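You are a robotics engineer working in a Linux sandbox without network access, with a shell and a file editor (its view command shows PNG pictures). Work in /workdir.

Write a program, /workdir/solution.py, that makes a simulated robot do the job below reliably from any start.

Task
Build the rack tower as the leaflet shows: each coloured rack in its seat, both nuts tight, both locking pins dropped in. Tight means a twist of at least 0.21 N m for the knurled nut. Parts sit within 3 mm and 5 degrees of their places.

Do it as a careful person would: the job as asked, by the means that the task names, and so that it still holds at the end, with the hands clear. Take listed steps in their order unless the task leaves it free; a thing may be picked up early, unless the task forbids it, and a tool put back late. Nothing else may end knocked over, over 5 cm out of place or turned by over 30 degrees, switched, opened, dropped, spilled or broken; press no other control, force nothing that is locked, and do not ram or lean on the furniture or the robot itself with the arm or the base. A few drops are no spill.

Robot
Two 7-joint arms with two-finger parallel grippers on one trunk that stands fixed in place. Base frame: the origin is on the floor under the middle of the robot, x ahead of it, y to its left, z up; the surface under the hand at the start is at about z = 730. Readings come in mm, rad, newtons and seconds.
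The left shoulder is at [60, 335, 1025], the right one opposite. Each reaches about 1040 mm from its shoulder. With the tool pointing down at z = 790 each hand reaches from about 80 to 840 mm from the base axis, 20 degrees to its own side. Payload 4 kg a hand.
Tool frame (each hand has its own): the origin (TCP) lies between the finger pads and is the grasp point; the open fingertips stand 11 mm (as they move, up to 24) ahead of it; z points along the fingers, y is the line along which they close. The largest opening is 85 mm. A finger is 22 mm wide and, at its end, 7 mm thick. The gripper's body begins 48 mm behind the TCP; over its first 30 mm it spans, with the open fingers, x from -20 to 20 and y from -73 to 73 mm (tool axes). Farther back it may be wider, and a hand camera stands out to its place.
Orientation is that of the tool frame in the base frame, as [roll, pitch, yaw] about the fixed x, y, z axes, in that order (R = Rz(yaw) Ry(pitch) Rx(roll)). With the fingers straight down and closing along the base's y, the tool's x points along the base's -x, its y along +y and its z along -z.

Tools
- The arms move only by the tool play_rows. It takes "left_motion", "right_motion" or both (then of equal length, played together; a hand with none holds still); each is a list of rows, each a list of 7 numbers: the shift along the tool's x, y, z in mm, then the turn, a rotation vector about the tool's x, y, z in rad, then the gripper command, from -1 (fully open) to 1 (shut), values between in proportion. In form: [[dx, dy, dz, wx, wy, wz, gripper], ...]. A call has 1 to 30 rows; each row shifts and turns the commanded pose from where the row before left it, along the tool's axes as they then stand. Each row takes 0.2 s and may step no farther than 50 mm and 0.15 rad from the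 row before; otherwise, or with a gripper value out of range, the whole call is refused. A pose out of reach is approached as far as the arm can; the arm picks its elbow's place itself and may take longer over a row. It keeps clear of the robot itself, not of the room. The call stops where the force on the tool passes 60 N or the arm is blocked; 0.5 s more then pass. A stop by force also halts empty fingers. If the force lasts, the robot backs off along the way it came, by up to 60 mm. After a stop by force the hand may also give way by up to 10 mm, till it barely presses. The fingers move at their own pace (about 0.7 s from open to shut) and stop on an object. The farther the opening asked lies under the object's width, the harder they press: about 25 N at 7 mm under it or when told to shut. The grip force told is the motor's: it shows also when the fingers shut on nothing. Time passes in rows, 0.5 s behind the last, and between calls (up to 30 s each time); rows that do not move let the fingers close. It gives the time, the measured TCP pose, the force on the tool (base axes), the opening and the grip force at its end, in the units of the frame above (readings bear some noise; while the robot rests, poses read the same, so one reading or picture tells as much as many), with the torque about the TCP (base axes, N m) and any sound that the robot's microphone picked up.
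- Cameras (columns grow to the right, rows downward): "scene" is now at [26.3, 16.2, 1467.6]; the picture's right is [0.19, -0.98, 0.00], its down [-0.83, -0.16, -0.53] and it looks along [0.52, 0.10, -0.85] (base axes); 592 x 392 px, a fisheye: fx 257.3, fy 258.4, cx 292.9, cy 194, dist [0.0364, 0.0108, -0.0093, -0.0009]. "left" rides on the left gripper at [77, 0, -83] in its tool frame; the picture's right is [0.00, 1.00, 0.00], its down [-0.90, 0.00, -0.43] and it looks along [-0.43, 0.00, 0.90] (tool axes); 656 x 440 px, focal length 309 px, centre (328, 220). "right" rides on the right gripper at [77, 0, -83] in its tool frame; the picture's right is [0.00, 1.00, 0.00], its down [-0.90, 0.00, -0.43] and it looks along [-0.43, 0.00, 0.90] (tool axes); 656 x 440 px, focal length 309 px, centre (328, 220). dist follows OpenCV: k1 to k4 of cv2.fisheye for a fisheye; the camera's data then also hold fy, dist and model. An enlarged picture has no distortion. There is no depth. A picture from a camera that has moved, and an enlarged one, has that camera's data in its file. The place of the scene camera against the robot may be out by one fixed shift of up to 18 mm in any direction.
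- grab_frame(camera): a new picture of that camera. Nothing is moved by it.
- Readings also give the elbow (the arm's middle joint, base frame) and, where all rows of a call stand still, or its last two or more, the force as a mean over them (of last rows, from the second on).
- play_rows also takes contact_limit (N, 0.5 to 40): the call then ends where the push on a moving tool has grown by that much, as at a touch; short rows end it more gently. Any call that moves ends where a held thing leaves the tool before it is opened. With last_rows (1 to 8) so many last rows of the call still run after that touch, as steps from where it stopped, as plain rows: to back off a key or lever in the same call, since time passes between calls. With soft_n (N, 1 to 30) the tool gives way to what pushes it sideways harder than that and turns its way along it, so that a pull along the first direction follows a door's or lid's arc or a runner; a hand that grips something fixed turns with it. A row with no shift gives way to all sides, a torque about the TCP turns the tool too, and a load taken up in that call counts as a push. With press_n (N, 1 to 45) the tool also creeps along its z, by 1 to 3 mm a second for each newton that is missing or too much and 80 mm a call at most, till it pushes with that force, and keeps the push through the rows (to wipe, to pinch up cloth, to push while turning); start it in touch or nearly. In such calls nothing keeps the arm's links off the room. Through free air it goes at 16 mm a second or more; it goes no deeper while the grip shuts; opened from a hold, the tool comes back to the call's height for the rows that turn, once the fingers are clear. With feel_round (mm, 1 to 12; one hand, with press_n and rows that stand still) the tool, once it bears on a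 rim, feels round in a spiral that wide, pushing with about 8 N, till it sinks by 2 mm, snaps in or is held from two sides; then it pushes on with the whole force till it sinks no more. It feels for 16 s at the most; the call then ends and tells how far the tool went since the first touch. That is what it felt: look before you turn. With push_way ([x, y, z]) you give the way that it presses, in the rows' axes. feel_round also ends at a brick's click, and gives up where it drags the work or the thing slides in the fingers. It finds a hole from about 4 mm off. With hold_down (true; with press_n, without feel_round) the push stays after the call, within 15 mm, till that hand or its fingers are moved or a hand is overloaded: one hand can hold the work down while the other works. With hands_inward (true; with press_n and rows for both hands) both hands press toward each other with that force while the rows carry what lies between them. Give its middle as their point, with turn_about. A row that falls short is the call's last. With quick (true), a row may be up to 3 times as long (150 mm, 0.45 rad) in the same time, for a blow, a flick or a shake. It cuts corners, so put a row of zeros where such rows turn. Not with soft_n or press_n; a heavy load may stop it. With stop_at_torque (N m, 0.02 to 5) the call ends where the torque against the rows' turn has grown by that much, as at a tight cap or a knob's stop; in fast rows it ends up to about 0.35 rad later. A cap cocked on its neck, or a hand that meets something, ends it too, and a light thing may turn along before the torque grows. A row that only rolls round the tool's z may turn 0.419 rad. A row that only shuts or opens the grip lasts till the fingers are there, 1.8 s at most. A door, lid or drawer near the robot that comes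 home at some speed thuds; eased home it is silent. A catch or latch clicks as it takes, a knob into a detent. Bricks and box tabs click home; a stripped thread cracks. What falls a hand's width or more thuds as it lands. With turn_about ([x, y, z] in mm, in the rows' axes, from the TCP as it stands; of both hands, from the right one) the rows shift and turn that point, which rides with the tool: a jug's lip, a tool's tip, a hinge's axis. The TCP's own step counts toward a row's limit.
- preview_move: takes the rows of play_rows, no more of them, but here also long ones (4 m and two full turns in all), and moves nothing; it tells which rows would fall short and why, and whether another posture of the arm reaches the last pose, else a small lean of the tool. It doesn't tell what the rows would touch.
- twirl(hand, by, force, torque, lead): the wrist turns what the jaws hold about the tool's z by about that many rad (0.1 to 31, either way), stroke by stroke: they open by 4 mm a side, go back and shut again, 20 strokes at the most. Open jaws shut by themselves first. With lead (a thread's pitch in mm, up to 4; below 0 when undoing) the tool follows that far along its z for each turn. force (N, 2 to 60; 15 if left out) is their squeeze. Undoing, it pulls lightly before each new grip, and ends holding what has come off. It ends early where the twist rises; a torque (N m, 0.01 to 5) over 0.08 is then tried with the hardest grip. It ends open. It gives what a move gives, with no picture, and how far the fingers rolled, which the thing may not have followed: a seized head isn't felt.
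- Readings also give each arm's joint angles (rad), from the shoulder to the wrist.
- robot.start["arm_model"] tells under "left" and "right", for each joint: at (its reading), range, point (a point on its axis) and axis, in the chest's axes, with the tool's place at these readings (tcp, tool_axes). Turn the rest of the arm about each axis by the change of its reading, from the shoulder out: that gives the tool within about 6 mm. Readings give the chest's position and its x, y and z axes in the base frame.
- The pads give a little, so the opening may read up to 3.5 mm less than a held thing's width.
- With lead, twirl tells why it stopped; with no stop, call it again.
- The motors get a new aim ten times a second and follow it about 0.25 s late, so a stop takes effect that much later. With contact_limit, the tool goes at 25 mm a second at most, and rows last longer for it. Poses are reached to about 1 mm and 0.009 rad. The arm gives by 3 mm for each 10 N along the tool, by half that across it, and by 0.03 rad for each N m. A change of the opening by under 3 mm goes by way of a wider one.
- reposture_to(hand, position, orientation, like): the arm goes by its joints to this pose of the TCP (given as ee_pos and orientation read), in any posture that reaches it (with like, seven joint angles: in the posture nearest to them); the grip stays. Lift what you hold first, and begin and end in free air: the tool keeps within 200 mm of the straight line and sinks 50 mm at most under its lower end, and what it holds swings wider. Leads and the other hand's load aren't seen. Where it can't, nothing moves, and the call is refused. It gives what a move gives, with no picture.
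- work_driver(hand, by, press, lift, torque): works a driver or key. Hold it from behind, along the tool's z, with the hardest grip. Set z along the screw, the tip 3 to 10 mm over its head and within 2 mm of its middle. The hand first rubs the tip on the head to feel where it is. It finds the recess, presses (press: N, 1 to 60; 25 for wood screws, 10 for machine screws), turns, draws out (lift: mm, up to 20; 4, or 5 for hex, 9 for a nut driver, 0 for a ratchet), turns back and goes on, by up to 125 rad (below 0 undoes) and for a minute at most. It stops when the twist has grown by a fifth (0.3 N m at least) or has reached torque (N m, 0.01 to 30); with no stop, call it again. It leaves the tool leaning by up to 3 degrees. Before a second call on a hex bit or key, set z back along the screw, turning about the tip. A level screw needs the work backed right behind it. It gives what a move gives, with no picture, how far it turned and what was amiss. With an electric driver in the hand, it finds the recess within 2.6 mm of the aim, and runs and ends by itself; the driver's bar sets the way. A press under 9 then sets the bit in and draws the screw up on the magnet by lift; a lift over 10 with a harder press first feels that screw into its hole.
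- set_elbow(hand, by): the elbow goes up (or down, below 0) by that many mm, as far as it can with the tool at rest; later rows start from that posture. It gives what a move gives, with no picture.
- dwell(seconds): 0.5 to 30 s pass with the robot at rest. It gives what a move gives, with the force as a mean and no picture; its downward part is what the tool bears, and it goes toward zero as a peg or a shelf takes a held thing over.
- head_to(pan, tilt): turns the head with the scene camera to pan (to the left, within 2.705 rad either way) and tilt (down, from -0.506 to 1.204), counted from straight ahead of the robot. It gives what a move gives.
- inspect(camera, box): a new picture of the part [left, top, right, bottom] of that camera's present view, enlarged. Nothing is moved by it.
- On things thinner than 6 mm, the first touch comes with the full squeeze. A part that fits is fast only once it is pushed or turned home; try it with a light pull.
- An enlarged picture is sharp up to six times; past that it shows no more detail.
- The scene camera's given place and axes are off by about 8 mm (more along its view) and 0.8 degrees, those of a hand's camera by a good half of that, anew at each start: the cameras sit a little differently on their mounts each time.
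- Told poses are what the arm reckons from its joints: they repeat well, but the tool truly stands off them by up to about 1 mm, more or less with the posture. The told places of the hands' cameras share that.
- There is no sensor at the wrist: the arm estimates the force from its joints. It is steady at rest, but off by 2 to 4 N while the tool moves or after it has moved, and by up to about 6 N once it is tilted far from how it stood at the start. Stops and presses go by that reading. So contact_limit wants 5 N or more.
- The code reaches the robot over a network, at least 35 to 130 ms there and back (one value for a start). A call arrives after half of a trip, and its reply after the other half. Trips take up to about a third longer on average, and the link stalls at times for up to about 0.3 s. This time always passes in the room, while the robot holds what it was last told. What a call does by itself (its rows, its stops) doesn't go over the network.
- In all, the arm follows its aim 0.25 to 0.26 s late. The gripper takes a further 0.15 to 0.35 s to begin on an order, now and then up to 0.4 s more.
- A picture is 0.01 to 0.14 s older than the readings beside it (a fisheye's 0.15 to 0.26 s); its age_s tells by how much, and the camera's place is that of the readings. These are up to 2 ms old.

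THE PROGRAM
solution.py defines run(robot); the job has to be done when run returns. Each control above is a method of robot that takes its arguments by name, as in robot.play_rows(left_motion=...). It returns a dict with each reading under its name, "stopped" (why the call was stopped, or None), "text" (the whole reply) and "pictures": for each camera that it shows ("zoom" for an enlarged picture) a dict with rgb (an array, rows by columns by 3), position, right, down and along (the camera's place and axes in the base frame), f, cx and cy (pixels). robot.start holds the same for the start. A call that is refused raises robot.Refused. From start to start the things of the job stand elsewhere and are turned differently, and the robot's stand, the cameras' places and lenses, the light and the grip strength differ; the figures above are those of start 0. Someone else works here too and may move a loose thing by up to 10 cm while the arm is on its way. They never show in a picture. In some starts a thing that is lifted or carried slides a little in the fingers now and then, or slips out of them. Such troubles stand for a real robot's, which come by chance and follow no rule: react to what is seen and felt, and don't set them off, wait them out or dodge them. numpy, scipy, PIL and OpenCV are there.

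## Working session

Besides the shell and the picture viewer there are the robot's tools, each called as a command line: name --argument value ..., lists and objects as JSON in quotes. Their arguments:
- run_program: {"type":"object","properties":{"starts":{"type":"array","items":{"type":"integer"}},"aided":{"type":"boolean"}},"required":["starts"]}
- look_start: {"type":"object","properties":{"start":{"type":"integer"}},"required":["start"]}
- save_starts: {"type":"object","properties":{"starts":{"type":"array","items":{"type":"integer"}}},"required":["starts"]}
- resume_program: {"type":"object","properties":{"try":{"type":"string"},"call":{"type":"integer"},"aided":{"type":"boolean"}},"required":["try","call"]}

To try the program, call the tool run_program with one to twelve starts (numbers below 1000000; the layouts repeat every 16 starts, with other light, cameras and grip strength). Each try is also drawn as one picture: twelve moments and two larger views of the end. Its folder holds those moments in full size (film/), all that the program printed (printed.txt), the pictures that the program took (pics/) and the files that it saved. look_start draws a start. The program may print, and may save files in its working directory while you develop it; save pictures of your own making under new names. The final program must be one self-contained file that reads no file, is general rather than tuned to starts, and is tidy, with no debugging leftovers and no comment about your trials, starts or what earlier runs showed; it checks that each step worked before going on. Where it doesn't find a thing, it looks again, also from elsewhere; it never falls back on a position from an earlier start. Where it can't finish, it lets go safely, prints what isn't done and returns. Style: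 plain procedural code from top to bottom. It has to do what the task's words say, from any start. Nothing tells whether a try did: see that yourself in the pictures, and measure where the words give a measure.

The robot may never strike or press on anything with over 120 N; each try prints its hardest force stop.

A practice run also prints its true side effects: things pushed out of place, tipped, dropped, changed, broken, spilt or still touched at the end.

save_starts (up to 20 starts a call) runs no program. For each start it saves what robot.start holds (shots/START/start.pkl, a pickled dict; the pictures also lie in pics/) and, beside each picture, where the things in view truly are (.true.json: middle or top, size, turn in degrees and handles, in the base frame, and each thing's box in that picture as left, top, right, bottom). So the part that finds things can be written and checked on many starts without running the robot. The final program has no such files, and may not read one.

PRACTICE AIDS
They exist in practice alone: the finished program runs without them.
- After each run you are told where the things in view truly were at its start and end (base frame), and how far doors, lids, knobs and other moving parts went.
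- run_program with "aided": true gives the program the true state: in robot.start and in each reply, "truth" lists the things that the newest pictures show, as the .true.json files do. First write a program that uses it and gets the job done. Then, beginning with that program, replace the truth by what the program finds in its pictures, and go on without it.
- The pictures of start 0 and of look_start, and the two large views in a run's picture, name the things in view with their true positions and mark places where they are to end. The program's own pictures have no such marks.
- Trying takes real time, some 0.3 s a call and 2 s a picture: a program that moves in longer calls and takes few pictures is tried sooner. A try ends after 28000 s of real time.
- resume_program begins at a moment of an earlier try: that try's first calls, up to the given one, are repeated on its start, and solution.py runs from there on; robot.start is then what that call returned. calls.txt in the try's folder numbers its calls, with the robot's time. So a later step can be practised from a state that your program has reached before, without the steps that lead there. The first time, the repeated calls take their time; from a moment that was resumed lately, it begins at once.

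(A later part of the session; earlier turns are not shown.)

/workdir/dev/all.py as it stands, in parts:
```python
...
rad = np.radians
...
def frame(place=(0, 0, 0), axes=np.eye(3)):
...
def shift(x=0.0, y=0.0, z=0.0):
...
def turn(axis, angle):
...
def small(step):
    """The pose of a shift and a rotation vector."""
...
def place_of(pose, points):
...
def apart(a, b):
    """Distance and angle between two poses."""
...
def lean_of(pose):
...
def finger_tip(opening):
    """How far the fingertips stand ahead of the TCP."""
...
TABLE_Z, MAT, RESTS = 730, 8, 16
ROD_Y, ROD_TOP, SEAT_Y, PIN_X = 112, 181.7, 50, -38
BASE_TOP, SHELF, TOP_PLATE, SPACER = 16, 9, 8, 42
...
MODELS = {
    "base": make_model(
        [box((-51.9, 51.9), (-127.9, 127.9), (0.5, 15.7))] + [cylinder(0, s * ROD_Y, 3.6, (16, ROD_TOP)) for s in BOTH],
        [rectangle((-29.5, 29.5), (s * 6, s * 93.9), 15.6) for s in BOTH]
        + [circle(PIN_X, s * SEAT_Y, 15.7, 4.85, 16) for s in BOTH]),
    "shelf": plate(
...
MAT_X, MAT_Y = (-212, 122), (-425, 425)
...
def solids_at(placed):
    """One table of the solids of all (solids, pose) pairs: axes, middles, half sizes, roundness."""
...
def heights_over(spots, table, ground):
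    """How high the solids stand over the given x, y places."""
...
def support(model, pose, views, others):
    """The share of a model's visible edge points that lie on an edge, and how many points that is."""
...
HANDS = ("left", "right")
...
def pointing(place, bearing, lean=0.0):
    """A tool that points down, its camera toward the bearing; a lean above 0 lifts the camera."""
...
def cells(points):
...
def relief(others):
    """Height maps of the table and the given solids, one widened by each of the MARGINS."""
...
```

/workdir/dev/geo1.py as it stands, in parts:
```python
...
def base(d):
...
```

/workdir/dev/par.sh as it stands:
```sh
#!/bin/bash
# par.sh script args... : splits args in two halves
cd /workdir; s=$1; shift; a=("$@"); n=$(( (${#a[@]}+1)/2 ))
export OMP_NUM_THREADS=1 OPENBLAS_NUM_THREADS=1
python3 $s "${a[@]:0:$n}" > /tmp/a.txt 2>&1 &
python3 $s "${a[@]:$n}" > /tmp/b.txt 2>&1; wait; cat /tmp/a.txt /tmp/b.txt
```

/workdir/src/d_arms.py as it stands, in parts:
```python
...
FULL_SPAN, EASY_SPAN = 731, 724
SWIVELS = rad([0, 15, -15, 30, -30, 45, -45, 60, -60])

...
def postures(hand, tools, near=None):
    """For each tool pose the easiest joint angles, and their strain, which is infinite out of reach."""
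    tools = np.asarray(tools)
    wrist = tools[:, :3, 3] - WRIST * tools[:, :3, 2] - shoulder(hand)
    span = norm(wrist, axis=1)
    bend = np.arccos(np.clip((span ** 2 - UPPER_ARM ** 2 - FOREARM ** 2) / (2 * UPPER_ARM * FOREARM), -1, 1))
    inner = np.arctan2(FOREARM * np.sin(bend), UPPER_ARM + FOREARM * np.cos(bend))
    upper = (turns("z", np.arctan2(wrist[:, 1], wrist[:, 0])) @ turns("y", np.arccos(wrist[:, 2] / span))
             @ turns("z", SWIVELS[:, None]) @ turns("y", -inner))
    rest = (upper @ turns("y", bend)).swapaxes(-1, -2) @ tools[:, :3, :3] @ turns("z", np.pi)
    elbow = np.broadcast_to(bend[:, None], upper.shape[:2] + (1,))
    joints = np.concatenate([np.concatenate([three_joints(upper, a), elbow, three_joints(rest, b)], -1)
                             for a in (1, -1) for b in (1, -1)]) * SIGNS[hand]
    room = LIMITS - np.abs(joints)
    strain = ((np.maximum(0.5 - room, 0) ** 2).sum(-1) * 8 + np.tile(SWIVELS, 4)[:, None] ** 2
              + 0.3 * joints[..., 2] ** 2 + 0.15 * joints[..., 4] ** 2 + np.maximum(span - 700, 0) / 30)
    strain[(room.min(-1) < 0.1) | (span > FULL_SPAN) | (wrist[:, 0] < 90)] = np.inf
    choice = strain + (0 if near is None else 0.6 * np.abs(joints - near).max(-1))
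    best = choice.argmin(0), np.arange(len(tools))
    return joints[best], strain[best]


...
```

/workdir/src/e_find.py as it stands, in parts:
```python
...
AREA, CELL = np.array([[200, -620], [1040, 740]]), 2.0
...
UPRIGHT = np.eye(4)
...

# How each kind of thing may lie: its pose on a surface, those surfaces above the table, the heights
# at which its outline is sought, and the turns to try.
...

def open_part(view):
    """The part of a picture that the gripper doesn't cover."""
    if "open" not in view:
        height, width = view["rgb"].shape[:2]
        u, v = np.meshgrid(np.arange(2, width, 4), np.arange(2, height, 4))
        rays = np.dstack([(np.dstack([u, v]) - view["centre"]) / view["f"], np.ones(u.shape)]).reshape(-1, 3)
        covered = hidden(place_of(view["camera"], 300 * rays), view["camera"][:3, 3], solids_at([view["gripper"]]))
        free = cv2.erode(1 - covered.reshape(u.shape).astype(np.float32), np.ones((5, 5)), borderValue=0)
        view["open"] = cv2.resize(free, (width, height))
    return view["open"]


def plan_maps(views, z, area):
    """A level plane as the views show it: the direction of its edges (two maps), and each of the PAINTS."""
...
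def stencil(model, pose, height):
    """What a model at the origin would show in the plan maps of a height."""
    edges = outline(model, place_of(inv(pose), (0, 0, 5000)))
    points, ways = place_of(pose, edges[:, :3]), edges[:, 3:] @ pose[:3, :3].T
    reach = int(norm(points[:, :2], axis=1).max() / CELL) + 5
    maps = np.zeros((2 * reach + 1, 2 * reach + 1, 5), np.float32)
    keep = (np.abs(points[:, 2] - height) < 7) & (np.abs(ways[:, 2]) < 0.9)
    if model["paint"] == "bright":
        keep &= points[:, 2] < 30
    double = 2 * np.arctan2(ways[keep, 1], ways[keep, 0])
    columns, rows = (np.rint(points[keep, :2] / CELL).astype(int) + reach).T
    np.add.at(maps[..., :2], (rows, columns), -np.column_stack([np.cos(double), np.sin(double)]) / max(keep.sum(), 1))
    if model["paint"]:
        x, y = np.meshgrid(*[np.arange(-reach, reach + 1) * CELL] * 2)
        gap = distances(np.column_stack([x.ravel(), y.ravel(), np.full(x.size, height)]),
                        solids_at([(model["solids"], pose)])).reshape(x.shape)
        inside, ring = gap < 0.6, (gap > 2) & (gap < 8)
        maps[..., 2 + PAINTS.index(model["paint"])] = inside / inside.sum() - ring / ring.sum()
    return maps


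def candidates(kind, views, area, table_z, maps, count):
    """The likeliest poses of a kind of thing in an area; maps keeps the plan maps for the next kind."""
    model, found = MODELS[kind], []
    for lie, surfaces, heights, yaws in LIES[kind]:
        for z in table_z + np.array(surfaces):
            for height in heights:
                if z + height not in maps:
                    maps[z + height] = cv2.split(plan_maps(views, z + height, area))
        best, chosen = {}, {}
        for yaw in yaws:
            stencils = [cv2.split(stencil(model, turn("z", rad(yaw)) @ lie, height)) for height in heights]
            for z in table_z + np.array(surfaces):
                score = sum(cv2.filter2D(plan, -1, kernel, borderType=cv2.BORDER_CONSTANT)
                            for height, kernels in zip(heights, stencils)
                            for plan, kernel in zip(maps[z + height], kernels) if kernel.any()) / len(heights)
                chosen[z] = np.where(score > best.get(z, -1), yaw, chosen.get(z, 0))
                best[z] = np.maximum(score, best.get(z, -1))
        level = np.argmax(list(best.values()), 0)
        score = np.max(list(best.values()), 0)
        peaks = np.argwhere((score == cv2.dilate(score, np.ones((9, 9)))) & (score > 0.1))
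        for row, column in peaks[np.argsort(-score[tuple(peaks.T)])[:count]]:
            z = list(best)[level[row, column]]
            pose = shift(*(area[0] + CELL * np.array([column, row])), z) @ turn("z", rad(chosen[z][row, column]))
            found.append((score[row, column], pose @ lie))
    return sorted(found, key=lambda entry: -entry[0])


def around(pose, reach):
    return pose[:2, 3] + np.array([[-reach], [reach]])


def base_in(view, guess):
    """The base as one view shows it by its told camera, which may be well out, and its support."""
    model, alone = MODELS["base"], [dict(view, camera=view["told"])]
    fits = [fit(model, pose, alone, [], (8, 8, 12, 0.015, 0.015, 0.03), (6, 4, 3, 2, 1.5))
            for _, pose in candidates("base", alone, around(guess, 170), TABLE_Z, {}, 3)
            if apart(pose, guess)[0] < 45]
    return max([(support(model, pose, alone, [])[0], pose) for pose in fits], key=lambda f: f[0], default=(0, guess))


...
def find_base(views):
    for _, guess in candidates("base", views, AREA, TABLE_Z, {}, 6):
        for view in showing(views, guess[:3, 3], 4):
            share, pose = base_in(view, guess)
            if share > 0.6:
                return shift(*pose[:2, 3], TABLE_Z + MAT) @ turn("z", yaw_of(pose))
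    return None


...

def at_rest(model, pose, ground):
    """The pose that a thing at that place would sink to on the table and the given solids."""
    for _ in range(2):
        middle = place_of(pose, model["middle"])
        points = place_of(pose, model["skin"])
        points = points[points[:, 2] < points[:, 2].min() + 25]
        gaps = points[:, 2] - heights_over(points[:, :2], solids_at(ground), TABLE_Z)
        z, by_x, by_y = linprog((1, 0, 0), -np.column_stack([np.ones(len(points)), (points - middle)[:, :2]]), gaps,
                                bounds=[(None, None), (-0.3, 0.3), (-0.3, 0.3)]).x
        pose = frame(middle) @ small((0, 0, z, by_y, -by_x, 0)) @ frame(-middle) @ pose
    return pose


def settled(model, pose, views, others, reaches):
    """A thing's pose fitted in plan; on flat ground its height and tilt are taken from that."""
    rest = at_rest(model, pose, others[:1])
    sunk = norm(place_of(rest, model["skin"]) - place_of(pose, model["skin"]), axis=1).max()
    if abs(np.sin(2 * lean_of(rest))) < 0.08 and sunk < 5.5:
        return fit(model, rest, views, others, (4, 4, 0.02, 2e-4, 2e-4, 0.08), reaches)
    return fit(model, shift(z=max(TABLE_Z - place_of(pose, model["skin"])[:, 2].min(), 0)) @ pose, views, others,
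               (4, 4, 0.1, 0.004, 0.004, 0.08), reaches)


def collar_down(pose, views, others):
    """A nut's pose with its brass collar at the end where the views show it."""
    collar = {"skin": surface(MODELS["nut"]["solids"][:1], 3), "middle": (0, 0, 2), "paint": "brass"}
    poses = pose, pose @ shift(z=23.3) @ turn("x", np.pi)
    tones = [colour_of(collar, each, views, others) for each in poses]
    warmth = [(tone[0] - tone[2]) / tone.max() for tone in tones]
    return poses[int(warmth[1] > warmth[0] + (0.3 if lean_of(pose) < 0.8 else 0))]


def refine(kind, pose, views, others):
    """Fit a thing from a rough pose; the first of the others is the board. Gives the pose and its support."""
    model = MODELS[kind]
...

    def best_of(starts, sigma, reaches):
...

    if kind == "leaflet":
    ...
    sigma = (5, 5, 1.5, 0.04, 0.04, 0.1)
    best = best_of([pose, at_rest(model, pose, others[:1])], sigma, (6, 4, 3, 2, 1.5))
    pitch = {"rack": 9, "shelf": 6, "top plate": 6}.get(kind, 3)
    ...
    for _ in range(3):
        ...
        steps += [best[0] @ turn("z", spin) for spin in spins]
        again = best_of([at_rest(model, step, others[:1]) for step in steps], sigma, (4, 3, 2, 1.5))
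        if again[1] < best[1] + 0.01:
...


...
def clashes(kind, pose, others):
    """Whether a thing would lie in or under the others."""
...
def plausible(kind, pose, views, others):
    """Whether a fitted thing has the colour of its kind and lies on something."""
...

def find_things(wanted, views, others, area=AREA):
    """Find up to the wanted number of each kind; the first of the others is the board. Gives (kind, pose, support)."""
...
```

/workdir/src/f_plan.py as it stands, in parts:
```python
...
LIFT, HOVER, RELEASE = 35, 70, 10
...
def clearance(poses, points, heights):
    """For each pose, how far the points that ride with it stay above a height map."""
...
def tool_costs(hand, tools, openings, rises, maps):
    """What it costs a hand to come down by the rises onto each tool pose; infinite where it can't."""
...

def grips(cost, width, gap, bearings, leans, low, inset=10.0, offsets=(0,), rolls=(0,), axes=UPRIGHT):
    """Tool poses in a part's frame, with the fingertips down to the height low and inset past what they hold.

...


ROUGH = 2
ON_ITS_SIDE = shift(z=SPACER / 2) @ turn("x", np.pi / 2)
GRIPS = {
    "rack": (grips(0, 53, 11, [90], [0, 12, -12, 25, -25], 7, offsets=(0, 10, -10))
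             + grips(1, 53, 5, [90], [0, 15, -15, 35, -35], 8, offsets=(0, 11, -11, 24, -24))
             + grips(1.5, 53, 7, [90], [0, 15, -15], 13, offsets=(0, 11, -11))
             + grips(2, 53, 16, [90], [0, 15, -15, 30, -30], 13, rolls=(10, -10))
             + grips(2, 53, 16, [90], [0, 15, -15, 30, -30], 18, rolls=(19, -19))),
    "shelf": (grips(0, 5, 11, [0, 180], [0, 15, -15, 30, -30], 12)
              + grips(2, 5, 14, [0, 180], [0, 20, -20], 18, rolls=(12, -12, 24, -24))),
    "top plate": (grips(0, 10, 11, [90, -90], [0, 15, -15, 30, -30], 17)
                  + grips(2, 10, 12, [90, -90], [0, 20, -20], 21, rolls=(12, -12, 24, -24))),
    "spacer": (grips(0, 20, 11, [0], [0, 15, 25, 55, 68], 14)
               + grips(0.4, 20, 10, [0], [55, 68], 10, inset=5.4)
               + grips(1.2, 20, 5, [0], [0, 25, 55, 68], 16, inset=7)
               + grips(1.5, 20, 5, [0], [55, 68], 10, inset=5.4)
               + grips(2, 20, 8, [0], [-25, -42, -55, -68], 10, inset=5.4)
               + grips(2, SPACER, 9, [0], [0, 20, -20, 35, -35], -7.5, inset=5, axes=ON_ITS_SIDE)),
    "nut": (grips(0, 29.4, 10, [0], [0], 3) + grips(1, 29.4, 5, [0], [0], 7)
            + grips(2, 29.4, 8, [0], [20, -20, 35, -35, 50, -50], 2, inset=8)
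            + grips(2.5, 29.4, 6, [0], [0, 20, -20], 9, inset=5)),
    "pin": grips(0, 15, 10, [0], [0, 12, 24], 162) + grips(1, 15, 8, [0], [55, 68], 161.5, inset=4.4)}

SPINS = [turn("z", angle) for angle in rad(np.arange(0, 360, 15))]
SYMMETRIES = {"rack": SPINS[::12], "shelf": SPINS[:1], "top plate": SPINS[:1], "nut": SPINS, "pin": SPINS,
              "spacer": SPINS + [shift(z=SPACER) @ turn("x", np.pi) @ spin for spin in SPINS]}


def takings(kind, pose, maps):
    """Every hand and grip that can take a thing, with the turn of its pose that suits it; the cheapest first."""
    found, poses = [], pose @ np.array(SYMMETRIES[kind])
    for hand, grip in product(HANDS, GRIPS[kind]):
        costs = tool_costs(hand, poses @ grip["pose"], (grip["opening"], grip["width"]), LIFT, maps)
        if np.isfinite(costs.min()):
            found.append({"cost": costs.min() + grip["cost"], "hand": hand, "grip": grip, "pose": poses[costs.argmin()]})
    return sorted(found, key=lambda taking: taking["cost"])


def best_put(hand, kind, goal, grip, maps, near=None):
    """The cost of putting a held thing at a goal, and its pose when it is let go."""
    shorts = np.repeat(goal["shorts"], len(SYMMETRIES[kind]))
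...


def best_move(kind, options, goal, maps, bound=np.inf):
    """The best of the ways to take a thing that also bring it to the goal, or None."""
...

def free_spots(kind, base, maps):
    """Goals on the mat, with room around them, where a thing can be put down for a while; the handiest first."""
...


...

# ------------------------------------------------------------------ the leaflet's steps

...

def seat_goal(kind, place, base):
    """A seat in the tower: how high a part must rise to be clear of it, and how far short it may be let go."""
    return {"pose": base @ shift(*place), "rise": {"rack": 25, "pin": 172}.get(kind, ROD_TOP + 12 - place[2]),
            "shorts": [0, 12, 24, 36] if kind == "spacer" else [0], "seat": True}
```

```bash
cd /workdir; cp -r src /tmp/src_ctx3; python3 - <<'E'
def sub(p,*pairs):
    s=open(p).read()
    for a,b in pairs:
        if isinstance(a,tuple): a=s[s.index(a[0]):s.index(a[1])] if a[1] else s[s.index(a[0]):]
        assert s.count(a)==1,(p,a[:60],s.count(a)); s=s.replace(a,b)
    open(p,'w').write(s)
open('/workdir/dev/sub.py','w').write('''def sub(p,*pairs):
    p='/workdir/'+p; s=open(p).read()
    for a,b in pairs:
        if isinstance(a,tuple): i=s.index(a[0]); a=s[i:s.index(a[1],i)] if a[1] else s[i:]
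        assert s.count(a)==1,(p,a[:60],s.count(a)); s=s.replace(a,b)
    open(p,'w').write(s)
''')
sub('/workdir/src/e_find.py',
(('# How each kind of thing may lie','def open_part('),'''# How each kind of thing may lie: its pose on a surface, those surfaces above the table, the heights at
# which its outline is sought, and the turns to try. Without surfaces, it lies so only after a fall.
LIES = {
    "base": [(UPRIGHT, (MAT - 12, MAT, MAT + 12), (16,), range(-45, 46, 3))],
    "leaflet": [(turn("y", rad(30)), (0,), (8, 48, 88), range(-30, 31, 2))],
    "shelf": [(UPRIGHT, (0, MAT, RESTS), (8,), range(0, 360, 3))],
    "top plate": [(UPRIGHT, (0, MAT, RESTS), (8,), range(0, 360, 3))],
    "rack": [(UPRIGHT, (0, MAT), (24, 40), range(0, 180, 10)),
             (shift(-22, 0, 26.3) @ turn("y", np.pi / 2), (), (48,), range(0, 360, 10)),
             (shift(0, 22, 40.8) @ turn("x", np.pi / 2), (), (80,), range(0, 360, 10)),
             (shift(0, 0, 43.5) @ turn("x", np.pi), (), (40,), range(0, 180, 10))],
    "spacer": [(UPRIGHT, (0, MAT), (16, 40), (0,)),
               (shift(-21, 0, 10.15) @ turn("y", np.pi / 2), (0, MAT), (8,), range(0, 180, 15))],
    "nut": [(UPRIGHT, (0, MAT), (16,), (0,)),
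            (shift(-11.5, 0, 15) @ turn("y", np.pi / 2), (0, MAT), (16,), range(0, 180, 15))],
    "pin": [(shift(-169, 0, 2.5) @ turn("y", rad(88.2)), (0, MAT), (8,), range(0, 360, 3))]}


'''),
('''    if model["paint"] == "bright":
        keep &= points[:, 2] < 30
''','''    if model["paint"] == "bright":
        keep &= edges[:, 2] < 30
'''),
(('def candidates(','def around('),'''def candidates(kind, views, area, count, maps, ground=None):
    """The likeliest poses of a kind of thing in an area; maps keeps the plan maps for the next kind.

    With ground, a height map of the area, the thing may have fallen onto anything there.
    """
    model, found = MODELS[kind], []
    for lie, surfaces, heights, yaws in LIES[kind]:
        levels = dict.fromkeys(TABLE_Z + np.array(surfaces, int), 1)
        if ground is not None:
            nearby = cv2.dilate(ground, np.ones((int(np.ptp(model["skin"], axis=0).max() / CELL),) * 2))
            levels = {z: (ground < z + 13) & (nearby > z - 5) for z in range(TABLE_Z, int(ground.max()) + 5, MAT)}
        for z, height in product(levels, heights):
            if z + height not in maps:
                maps[z + height] = cv2.split(plan_maps(views, z + height, area))
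        best, chosen = {}, {}
        for yaw in yaws if levels else ():
            stencils = [cv2.split(stencil(model, turn("z", rad(yaw)) @ lie, height)) for height in heights]
            for z, allowed in levels.items():
                score = allowed * sum(cv2.filter2D(plan, -1, kernel, borderType=cv2.BORDER_CONSTANT)
                                      for height, kernels in zip(heights, stencils)
                                      for plan, kernel in zip(maps[z + height], kernels) if kernel.any()) / len(heights)
                chosen[z] = np.where(score > best.get(z, -1), yaw, chosen.get(z, 0))
                best[z] = np.maximum(score, best.get(z, -1))
        if best:
            level, score = np.argmax(list(best.values()), 0), np.max(list(best.values()), 0)
            peaks = np.argwhere((score == cv2.dilate(score, np.ones((9, 9)))) & (score > 0.1))
            for row, column in peaks[np.argsort(-score[tuple(peaks.T)])[:count]]:
                z = list(best)[level[row, column]]
                pose = shift(*(area[0] + CELL * np.array([column, row])), z) @ turn("z", rad(chosen[z][row, column]))
                found.append((score[row, column], pose @ lie))
    return sorted(found, key=lambda entry: -entry[0])


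'''),
('candidates("base", alone, around(guess, 170), TABLE_Z, {}, 3)','candidates("base", alone, around(guess, 170), 3, {})'),
('candidates("base", views, AREA, TABLE_Z, {}, 6)','candidates("base", views, AREA, 6, {})'),
(('def at_rest(','def settled('),'''def at_rest(model, pose, others):
    """The pose that a thing at that place would sink to, on the table and on what is low enough to bear it."""
    axes, middles, half, is_round = solids_at(others)
    heights = place_of(pose, model["skin"])[:, 2]
    low = middles[:, 2] + (np.abs(axes[:, 2]) * half).sum(1) < heights.min() + max(0.45 * np.ptp(heights), 18)
    low[0] = True
    ground = axes[low], middles[low], half[low], is_round[low]
    for _ in range(2):
        middle = place_of(pose, model["middle"])
        points = place_of(pose, model["skin"])
        points = points[points[:, 2] < points[:, 2].min() + 25]
        gaps = points[:, 2] - heights_over(points[:, :2], ground, TABLE_Z)
        z, by_x, by_y = linprog((1, 0, 0), -np.column_stack([np.ones(len(points)), (points - middle)[:, :2]]), gaps,
                                bounds=[(None, None), (-0.3, 0.3), (-0.3, 0.3)]).x
        pose = frame(middle) @ small((0, 0, z, by_y, -by_x, 0)) @ frame(-middle) @ pose
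    return pose


'''),
('rest = at_rest(model, pose, others[:1])','rest = at_rest(model, pose, others)'),
('shift(z=23.3) @ turn("x", np.pi)','shift(z=23) @ turn("x", np.pi)'),
('best_of([pose, at_rest(model, pose, others[:1])], sigma','best_of([pose, at_rest(model, pose, others)], sigma'),
('[at_rest(model, step, others[:1]) for step in steps]','[at_rest(model, step, others) for step in steps]'),
('"""Fit a thing from a rough pose; the first of the others is the board. Gives the pose and its support."""','"""Fit a thing from a rough pose. Gives the pose and its support."""'),
(('def find_things(',None),'''def find_things(wanted, views, others, area=AREA, fallen=False):
    """Find up to the wanted number of each kind; the first of the others is the board. Gives (kind, pose, support)."""
    found, maps, wanted, ground = [], {}, dict(wanted), None
    if fallen:
        ground = relief(others)[0][tuple(slice(low, low + int(size / CELL))
                                         for low, size in zip(cells(area[0]), area[1] - area[0]))].T.copy()
    for group in (("leaflet",), ("top plate", "shelf"), ("rack",), ("nut", "spacer"), ("pin",)):
        guesses = [(score, kind, pose) for kind in group if wanted.get(kind)
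                   for score, pose in candidates(kind, views, area, 8 + 3 * wanted[kind], maps, ground)]
        fits = []
        for _, kind, pose in sorted(guesses, key=lambda guess: -guess[0]):
            firm = [(k, p) for k, p, share in fits if share > 0.68]
            if (sum(k == kind for k, _ in firm) < wanted[kind] + (len(guesses) > 30)
                    and not clashes(kind, shift(z=8 * fallen) @ pose, others[1:] + [(MODELS[k]["solids"], p) for k, p in firm])):
                pose, share = refine(kind, pose, views, others)
                if share > 0.4 and plausible(kind, pose, views, others):
                    fits.append((kind, pose, share))
        for kind, pose, share in sorted(fits, key=lambda entry: -entry[2]):
            if wanted[kind] and not clashes(kind, pose, others):
                wanted[kind] -= 1
                others = others + [(MODELS[kind]["solids"], pose)]
                found.append((kind, pose, share))
    return found


'''))
sub('/workdir/src/d_arms.py',
('choice = strain + (0 if near is None else 0.6 * np.abs(joints - near).max(-1))','choice = strain + (0 if near is None else 0.6 * (np.abs(joints - near) * EFFORTS).max(-1))'),
('SWIVELS =','EFFORTS = np.array([1, 1, 1, 1, 1.6, 1, 0.25])\nSWIVELS ='))
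E
cat dev/t_find.py dev/t_plan.py
```

```text
from data import *
use(globals(),'abcde')
NAME={'shelf':'tower shelf','top plate':'tower top plate','rack':'half rack','spacer':'tower spacer','pin':'locking pin'}
for s in map(int,sys.argv[1:]):
    views,base,m=calibrated(s); B,truth=truth_of(s); out=f'{s}'
    others=[(BOARD,base),(MODELS['base']['solids'],base)]; t0=time.time()
    f=find_things({'leaflet':1,'shelf':2,'top plate':1,'rack':6,'spacer':6,'nut':2},views,others); last=None; tones=[]
    for kind,p,sup in sorted(f,key=lambda e:e[0]):
        if kind!=last: out+=f' |{kind[:3]}'; last=kind
        T=[t for t in truth if NAME.get(kind,'?') in t['name']]; mid=place_of(p,MODELS[kind]['middle'])
        out+=f' {sup*100:.0f}'
        if kind=='nut' and lean_of(p)>.1: out+=f'[{np.degrees(lean_of(p)):.0f} {p[:2,2].round(1)}]'
        tone=colour_of(MODELS[kind],p,showing(views,mid,6),others)
        if T:
            t=min(T,key=lambda t:norm(mid-t['centre'])); d=norm(mid-t['centre']); out+='' if d<2.5 else f'(+{d:.0f})'
            if kind=='rack' and colour_name(tone) not in t['name']: out+='COL'
            tones.append((t['name'],tone))
        else: tones.append((kind,tone))
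    for x in (24,84):
        p,sup=refine('pin',base@shift(x,-406,4),views,others); out+=f' pin {sup*100:.0f}/{np.degrees(lean_of(p)):.0f}'
    print(out,f'n={len(f)} {time.time()-t0:.0f}s'); pickle.dump((f,tones),open(f'dev/cal/f{s}.pkl','wb'))
from data import *
use(globals(),'abcdef')
CLOTH=np.array([box((40,200),(-730,-470),(-8,50))])
for s in map(int,sys.argv[1:]):
    d=pickle.load(open(f'/workdir/dev/cal/{s}.pkl','rb')); base=d['base']; f,_=pickle.load(open(f'dev/cal/f{s}.pkl','rb')); B,truth=truth_of(s)
    things=[dict(kind=k,name=k,pose=p,built=False) for k,p,_ in f if k!='spacer']+[dict(kind='pin',name='pin',pose=base@shift(x,-406,4),built=False) for x in (24,84)]
    for t in truth:
        if 'spacer' in t['name']: things.append(dict(kind='spacer',name='spacer',pose=true_pose(t,[(BOARD,base)])[1],built=False))
    for t in things:
        if t['kind']=='rack': t['name']=min([x for x in truth if 'rack' in x['name']],key=lambda x:norm(x['centre']-t['pose'][:3,3]))['name'].replace('half ','')
    out=f'{s}:'; t0=time.time()
    for kind,name,place in leaflet_steps():
        goal=seat_goal(kind,place,base)
        for rep in range(3):
            plans=[]
            for t in things:
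                if t['name']==name and not t['built']:
                    maps=relief([(BOARD,base),(MODELS['base']['solids'],base)]+[(MODELS[o['kind']]['solids'],o['pose']) for o in things if o is not t])
                    p=plan_move(kind,t['pose'],goal,base,maps)
                    if p: plans.append((p['cost'],id(t),t,p,maps))
                    if p and p['cost']<2.2: break
            if not plans:
                t=[t for t in things if t['name']==name and not t['built']][0]; pickle.dump((s,things,things.index(t) if 0 else [o is t for o in things].index(True),base,goal),open(f'/tmp/fail_{s}_{name}.pkl','wb')); out+=f" FAIL[{name} {t['pose'][:3,3].round()} {np.degrees(lean_of(t['pose'])):.0f}]"; t['pose']=goal['pose']; t['built']=True; break
            c,_,t,p,maps=min(plans); put=best_put(p['hand'],kind,p['goal'],p['grip'],maps)[1]
            out+=f" {name[:2]}{p['hand'][0].upper()}{c:.1f}"+(f"/{np.degrees(lean_of(p['grip']['pose']@turn('x',np.pi))):.0f}" if kind=='spacer' else '')
            t['pose']=p['goal']['pose']
            if p['goal'] is goal:
                t['built']=True; sh=min(put[2,3],place_of(put,(0,0,42))[2])-goal['pose'][2,3]; out+=f'+{sh:.0f}' if sh>1 else ''; break
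            out+='>'
    print(out,f'{time.time()-t0:.0f}s',flush=True)
```

```bash
cd /workdir/dev; python3 - <<'E'
from sub import sub
sub('src/e_find.py',('levels = {z: (ground < z + 13) & (nearby > z - 5) for z in range(TABLE_Z, int(ground.max()) + 5, MAT)}',
'''levels = {z: (ground < z + 13) & (nearby > z - 5)
                      for z in range(TABLE_Z, min(int(ground.max()), TABLE_Z + 176) + 5, MAT)}'''))
sub('src/f_plan.py',
(('def grips(','SPINS = '),'''ROUGH = 2


def grips(cost, width, gap, bearings, leans, low, inset=10.0, offsets=(0,), rolls=(0,), axes=UPRIGHT):
    """Tool poses in a part's frame, with the fingertips down to the height low and inset past what they hold.

    A grip that costs ROUGH or more serves only to bring the part to a better place.
    """
    tip, found = finger_tip(width), []
    for bearing, lean, offset, roll in product(rad(bearings), rad(leans), offsets, rad(rolls)):
        across = np.sign(lean) * (11 - inset)
        height = low + inset * np.cos(lean) + (11 + abs(across)) * abs(np.sin(lean))
        pose = (axes @ turn("z", bearing) @ pointing((offset, 0, height), 0, lean) @ turn("x", roll)
                @ shift(-across, 0, inset - tip))
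        found.append({"cost": cost + abs(offset) / 50 + 3 * abs(roll), "pose": pose, "width": width,
                      "opening": min(width + 2 * gap, 85)})
    return found


def tipped(height, axis, degrees):
    """The axes of a part that is tipped about a point of its own axis."""
    return shift(z=height) @ turn(axis, rad(degrees))


GRIPS = {
    "rack": (grips(0, 53, 11, [90], [0, 12, -12, 25, -25], 7, offsets=(0, 10, -10))
             + grips(1, 53, 5, [90], [0, 15, -15, 35, -35], 8, offsets=(0, 11, -11, 24, -24))
             + grips(1.5, 53, 7, [90], [0, 15, -15], 13, offsets=(0, 11, -11))
             + grips(2, 53, 16, [90], [0, 15, -15, 30, -30], 13, rolls=(10, -10))
             + grips(2, 53, 16, [90], [0, 15, -15, 30, -30], 18, rolls=(19, -19))
             + grips(2, 72, 7, [0], [0, 20, -20, 45, -45], 25)
             + [grip for degrees in (45, -45, 135, -135)
                for grip in grips(2.5, 53, 10, [90], [0], -10, axes=tipped(19, "x", degrees))]),
    "shelf": (grips(0, 5, 11, [0, 180], [0, 15, -15, 30, -30], 12)
              + grips(2, 5, 14, [0, 180], [0, 20, -20], 18, rolls=(12, -12, 24, -24))),
    "top plate": (grips(0, 10, 11, [90, -90], [0, 15, -15, 30, -30], 17)
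                  + grips(2, 10, 12, [90, -90], [0, 20, -20], 21, rolls=(12, -12, 24, -24))),
    "spacer": (grips(0, 20, 11, [0], [0, 15, 25, 55], 14)
               + grips(0.4, 20, 10, [0], [55], 10, inset=5.4)
               + grips(0.7, 20, 10, [0], [68], 10, inset=5.4)
               + grips(1.2, 20, 5, [0], [0, 25, 55, 68], 16, inset=7)
               + grips(1.5, 20, 5, [0], [55, 68], 10, inset=5.4)
               + grips(2, 20, 8, [0], [-25, -42, -55, -68], 10, inset=5.4)
               + grips(2.5, 20, 5, [0], [0], -4, inset=4, offsets=(0, 14), axes=tipped(21, "y", 90))
               + grips(2, SPACER, 9, [0], [0, 20, -20, 35, -35], -7.5, inset=5, axes=tipped(21, "x", 90))
               + grips(2.5, SPACER, 5, [0], [0], -2, offsets=(9, -9), axes=tipped(21, "x", 90))),
    "nut": (grips(0, 30, 10, [0], [0], 5) + grips(1, 30, 5, [0], [0], 8)
            + grips(2, 30, 8, [0], [20, -20, 35, -35, 50, -50], 3, inset=7)
            + grips(2.5, 30, 5, [0], [0, 20, -20], 9, inset=5)
            + grips(2.5, 30, 5, [0], [0], -5, inset=5, offsets=(0, 7, -7), axes=tipped(11.5, "y", 90))
            + grips(2.5, 30, 8, [0], [45, -45], -10, inset=5, axes=tipped(11.5, "y", 180))),
    "pin": (grips(0, 15, 10, [0], [0, 12, 24], 162) + grips(1, 15, 8, [0], [55, 68], 161.5, inset=4.4)
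            + grips(2, 15, 8, [0, 180], [0, 20, 35], -5.5, inset=4, axes=tipped(169, "y", 90)))}

'''),
(('def takings(','def best_put('),'''def takings(kind, pose, maps, failed=()):
    """Every hand and grip that can take a thing, with the turn of its pose that suits it; the cheapest first.

    Tool poses like those that have failed cost more.
    """
    found, poses = [], pose @ np.array(SYMMETRIES[kind])
    for hand, grip in product(HANDS, GRIPS[kind]):
        tools = poses @ grip["pose"]
        costs = tool_costs(hand, tools, (grip["opening"], grip["width"]), LIFT, maps)
        for other, tool in failed:
            costs += [(0.8 + 0.7 * (other == hand)) * np.exp(-apart(tool, each)[1] / 0.5) for each in tools]
        if np.isfinite(costs.min()):
            found.append({"cost": costs.min() + grip["cost"], "hand": hand, "grip": grip, "pose": poses[costs.argmin()]})
    return sorted(found, key=lambda taking: taking["cost"])


'''),
(('def free_spots(','# ------------------------------------------------------------------ the leaflet'),'''def free_spots(kind, lie, yaws, base, maps):
    """Goals on the mat, with room around them, where a thing can lie for a while; the handiest first."""
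    places = [(x, y, yaw) for x in range(MAT_X[0] + 27, MAT_X[1], 25) for y in range(-375, 376, 25)
              for yaw in range(0, max(yaws) + 1, 45)]
    poses = base @ np.array([shift(x, y) @ turn("z", rad(yaw)) for x, y, yaw in places])
    sole = place_of(lie, MODELS[kind]["skin"][::3]) * (1, 1, 0)
    free = (clearance(poses, sole, maps[2]) > -1) & (clearance(poses, sole, 2 * base[2, 3] - maps[0]) > -1)
    bother = (np.abs(poses[:, 1, 3] - 0.3 * base[1, 3]) + 2 * np.abs(poses[:, 0, 3] - 450)
              + 200 * (clearance(poses, sole, maps[3]) < -10))
    spots = []
    for pose in poses[free][bother[free].argsort()]:
        if len(spots) < 30 and all(np.dot(apart(pose, other), (1 / 80, 1)) > 0.7 for other in spots):
            spots.append(pose)
    return [{"pose": pose @ lie, "rise": LIFT, "shorts": [0, 2, 4], "seat": False} for pose in spots]


def plan_move(thing, goal, base, maps, later=None):
    """How to bring a thing toward its goal: straight there, or else first to a free spot. None if neither works.

    With later, the height maps of a later time, the thing goes to a spot that will still serve then.
    """
    kind = thing["kind"]
    options = takings(kind, thing["pose"], maps, thing["failed"])
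    best = None if later else best_move(kind, options, goal, maps)
    for lie, _, _, yaws in LIES[kind]:
        if not options or best and best["cost"] < max(5, options[0]["cost"] + 4 * (not best["goal"]["seat"])):
            break
        for spot in free_spots(kind, lie, yaws, base, later or maps):
            bound = best["cost"] - 1 if best else np.inf
            first = best_move(kind, options, spot, maps, bound)
            if first:
                second = best_move(kind, takings(kind, spot["pose"], later or maps), goal, maps, bound - first["cost"])
                cost = first["cost"] + 1 + (second["cost"] if second else 15 + 3 * lean_of(lie))
                best = dict(first, cost=cost) if cost < bound + 1 else best
                if cost < options[0]["cost"] + 3.5:
                    break
    return best


'''),
(('def seat_goal(',None),'''def seat_goal(kind, place, base):
    """A seat in the tower: how high a part must rise to be clear of it, and how far short it may be let go."""
    return {"pose": base @ shift(*place), "rise": {"rack": 28, "pin": 175}.get(kind, ROD_TOP + 15 - place[2]),
            "shorts": [0, 12, 24, 36] if kind == "spacer" else [0, 3], "seat": True}


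'''))
E
sed -i 's/things=\[dict(kind=k,name=k,pose=p,built=False)/things=[dict(kind=k,name=k,pose=p,built=False)/; s/p=plan_move(kind,t\[.pose.\],goal,base,maps)/p=plan_move(dict(t,failed=[]),goal,base,maps)/; s/for rep in range(3)/for rep in range(4)/' t_plan.py; sed -i "s/use(globals(),'abcde')/use(globals(),'abcdef')/" t_find.py; cd ..; time dev/par.sh dev/t_base.py 0 1 2 3 4 5 6 7 8 9 10 11 12 13 14 15 | tail -16 | cut -c1-150;  time dev/par.sh dev/t_find.py 0 1 2 3 4 5 6 7 8 9 10 11 12 13 14 15
```

```text
0 [ 2. -4.] [-0.304  0.695  0.   ] 0.06 0.9 [array([ 0.6,  0.7, -3.3]), array([0.3, 4.8, 6.3])] [array([-0.5,  0.5,  0.2]), array([ 0.5, -0.5, -0.4])]
1 [ 2. -1.] [ 0.15   0.077 -0.   ] -0.04 0.89 [array([-0.9,  1.8,  5.6]), array([ 3. , -2.4, 14.4])] [array([-0.2,  0.5, -0.2]), array([ 0.2, -0.5,  0
2 [-1.  1.] [-0.298  0.164 -0.001] 0.03 0.9 [array([-0.9,  1. , 11.6]), array([2.8, 5.9, 4.4])] [array([0.1, 0.1, 0.4]), array([-0.1, -0.1, -0.1])] 3.
3 [2. 1.] [ 0.96   0.306 -0.003] -0.02 0.87 [array([ 4.2,  4.8, -6.2]), array([ -4.3,  -0.1, -15.1])] [array([0.1, 0.1, 0.4]), array([-0. , -0.1,  1.3
4 [3. 1.] [ 0.383  0.737 -0.002] 0.01 0.89 [array([ 0.8,  1.1, -4.7]), array([ 2.1,  3.6, -2. ])] [array([-0.4,  0.2,  0.9]), array([ 0.4, -0.2,  0.2]
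5 [-7. -1.] [ 0.218  0.578 -0.001] 0.07 0.88 [array([  1.5,  -3. , -11.4]), array([ 0.3, -0.5, -4.5])] [array([0.4, 0.3, 0.1]), array([-0.4, -0.3,  0.
6 [ 2. -2.] [-0.057  0.492  0.   ] 0.03 0.89 [array([3. , 2.6, 0.1]), array([ -5.7,   3.3, -13.1])] [array([-0. ,  0. ,  0.6]), array([ 0. , -0. , -0.
7 [7. 1.] [ 0.092  0.62  -0.001] 0.07 0.9 [array([-1.2,  2. ,  1.7]), array([-3.8,  3.6, -0.2])] [array([ 0.1, -0.2,  0.3]), array([-0.1,  0.2,  0.5])
8 [-5. -6.] [-0.498  0.272 -0.001] 0.1 0.89 [array([-3.8, -0.9, -6.1]), array([ 2.7, -0.4,  6.8])] [array([-0.4,  0. ,  0.1]), array([ 0.4, -0. ,  0.8
9 [-5.  5.] [ 0.047 -0.547 -0.   ] -0.03 0.86 [array([ 4. , -5.1, -0.4]), array([  2.8,   0.4, -13. ])] [array([ 0.5, -0.2,  0.2]), array([-0.5,  0.2,
10 [-3.  1.] [ 0.019 -0.007 -0.001] -0.01 0.87 [array([ 2.1,  3.5, -2.6]), array([ 2.6, -1.3,  4.6])] [array([0.2, 0.1, 0.2]), array([-0.2, -0.1,  0.2
11 [0. 5.] [-0.654  0.605 -0.002] 0.04 0.89 [array([5.1, 5.1, 2.4]), array([ 1.2,  1.2, -3.5])] [array([-0. ,  0.2,  0.5]), array([ 0. , -0.1,  0.6])]
12 [1. 8.] [0.698 0.401 0.001] 0.03 0.78 [array([2. , 3.8, 8. ]), array([ 2.4, -0.6,  0.4])] [array([-0.2,  1. ,  0.2]), array([ 0.2, -1. , -0.6])] 3.
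13 [-1. -1.] [ 0.355 -0.148 -0.   ] -0.06 0.89 [array([ 1.1, -1.6, -1.2]), array([-3.8, -3.7,  0.9])] [array([0.1, 0.1, 0.2]), array([-0.1, -0.1, -0. 
14 [-6.  6.] [ 0.116 -0.05  -0.001] -0.04 0.85 [array([ 5. , -4.6,  2.3]), array([ 0.8, -2.5,  0.6])] [array([0.5, 0.3, 0.3]), array([-0.5, -0.3,  0.6
15 [-4.  1.] [0.079 0.395 0.001] 0.08 0.85 [array([  3.5,  -1.3, -11.2]), array([ -4.2,  -3. , -15. ])] [array([ 0.3, -0.1,  0.2]), array([-0.3,  0.1,
0 |lea 79 |nut 93 90 |rac 81 78 73 71 63 57 |she 71 70 |spa 97 97 95 93 72 60 |top 84 pin 69/1 pin 70/1 n=18 42s
1 |lea 74 |nut 82 74[36 [-0.6 -0. ]] |rac 86 82 82 73 72 72 |she 81 71 |spa 93 93 89 81 78 55(+21) |top 79 pin 74/1 pin 69/1 n=18 36s
2 |lea 78 |nut 94 86 |rac 84 76 75 70 62 |she 73 73 |spa 97 96 94 79 76 70(+17) |top 69 pin 68/1 pin 74/1 n=17 44s
3 |lea 75 |nut 89 87 |rac 79 79 75 75 71 65 |she 76 74 |spa 97 93 93 91 91 77 |top 81 pin 76/1 pin 81/0 n=18 48s
4 |lea 72 |nut 93 90 |rac 79 77 76 74 67 64 |she 74 72 |spa 96 95 90 87 84 74 |top 86 pin 76/1 pin 68/1 n=18 47s
5 |lea 74 |nut 88 86[90 [-1.  -0.1]] |rac 88 82 81 74 70 65 |she 74 72 |spa 96 95 93 91 85 78 |top 81 pin 75/1 pin 73/2 n=18 42s
6 |lea 79 |nut 88 75[22 [-0.4 -0. ]] |rac 75 71 70 68 62 61 |she 76 71 |spa 93 93 91 88 82 81 |top 75 pin 69/1 pin 75/1 n=18 42s
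7 |lea 79 |nut 91[15 [-0.3 -0. ]] 91 |rac 83 79 76 75 71 68 |she 73 72 |spa 97 97 97 97 94 92 |top 84 pin 72/1 pin 83/1 n=18 43s
8 |lea 77 |nut 92 88 |rac 79 79 79 73 71 69 |she 71 70 |spa 89 87 86 86 84 62 |top 76 pin 74/2 pin 79/1 n=18 44s
9 |lea 85 |nut 94 92 |rac 84 84 80 74 74 73 |she 75 74 |spa 97 95 93 93 92 84 |top 87 pin 75/1 pin 80/2 n=18 38s
10 |lea 79 |nut 89 87 |rac 89 80 78 77 76 73 |she 74 71 |spa 95 94 94 80 77 76 |top 82 pin 75/1 pin 77/1 n=18 42s
11 |lea 72 |nut 84 77 |rac 67 65 60 56 54 43 |she 75 73 |spa 87 85 85 84 80 74 |top 77 pin 73/1 pin 74/1 n=18 47s
12 |lea 72 |nut 87 77 |rac 79 76 71 71 63 62 |she 65 61 |spa 94 93 89 82 76 70 |top 78 pin 66/1 pin 69/1 n=18 53s
13 |lea 77 |nut 91 81 |rac 89 80 75 72 67 65 |she 77 76 |spa 97 97 89 86 80 62 |top 77 pin 73/1 pin 80/1 n=18 42s
14 |lea 81 |nut 94 88 |rac 77 72 71 69 69 67 |she 70 69 |spa 92 89 85 74 72 67 |top 79 pin 60/2 pin 79/1 n=18 43s
15 |lea 71 |nut 82 72 |rac 74 69 65 64 63 61 |she 72 70 |spa 94 90 90 87 74 74 |top 81 pin 69/1 pin 71/2 n=18 47s
real	1m24.039s
user	2m45.231s
sys	0m0.733s

real	5m56.915s
user	11m33.904s
sys	0m1.467s
```

```bash
cd /workdir; ls; wc -l src/*
```

```text
dev
pics
runs
shots
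solution.py
src
start0
view
   70 src/a_head.py
  165 src/b_shapes.py
  205 src/c_vision.py
   77 src/d_arms.py
  321 src/e_find.py
  231 src/f_plan.py
  150 src/g_move.py
  291 src/h_job.py
 1510 total
```

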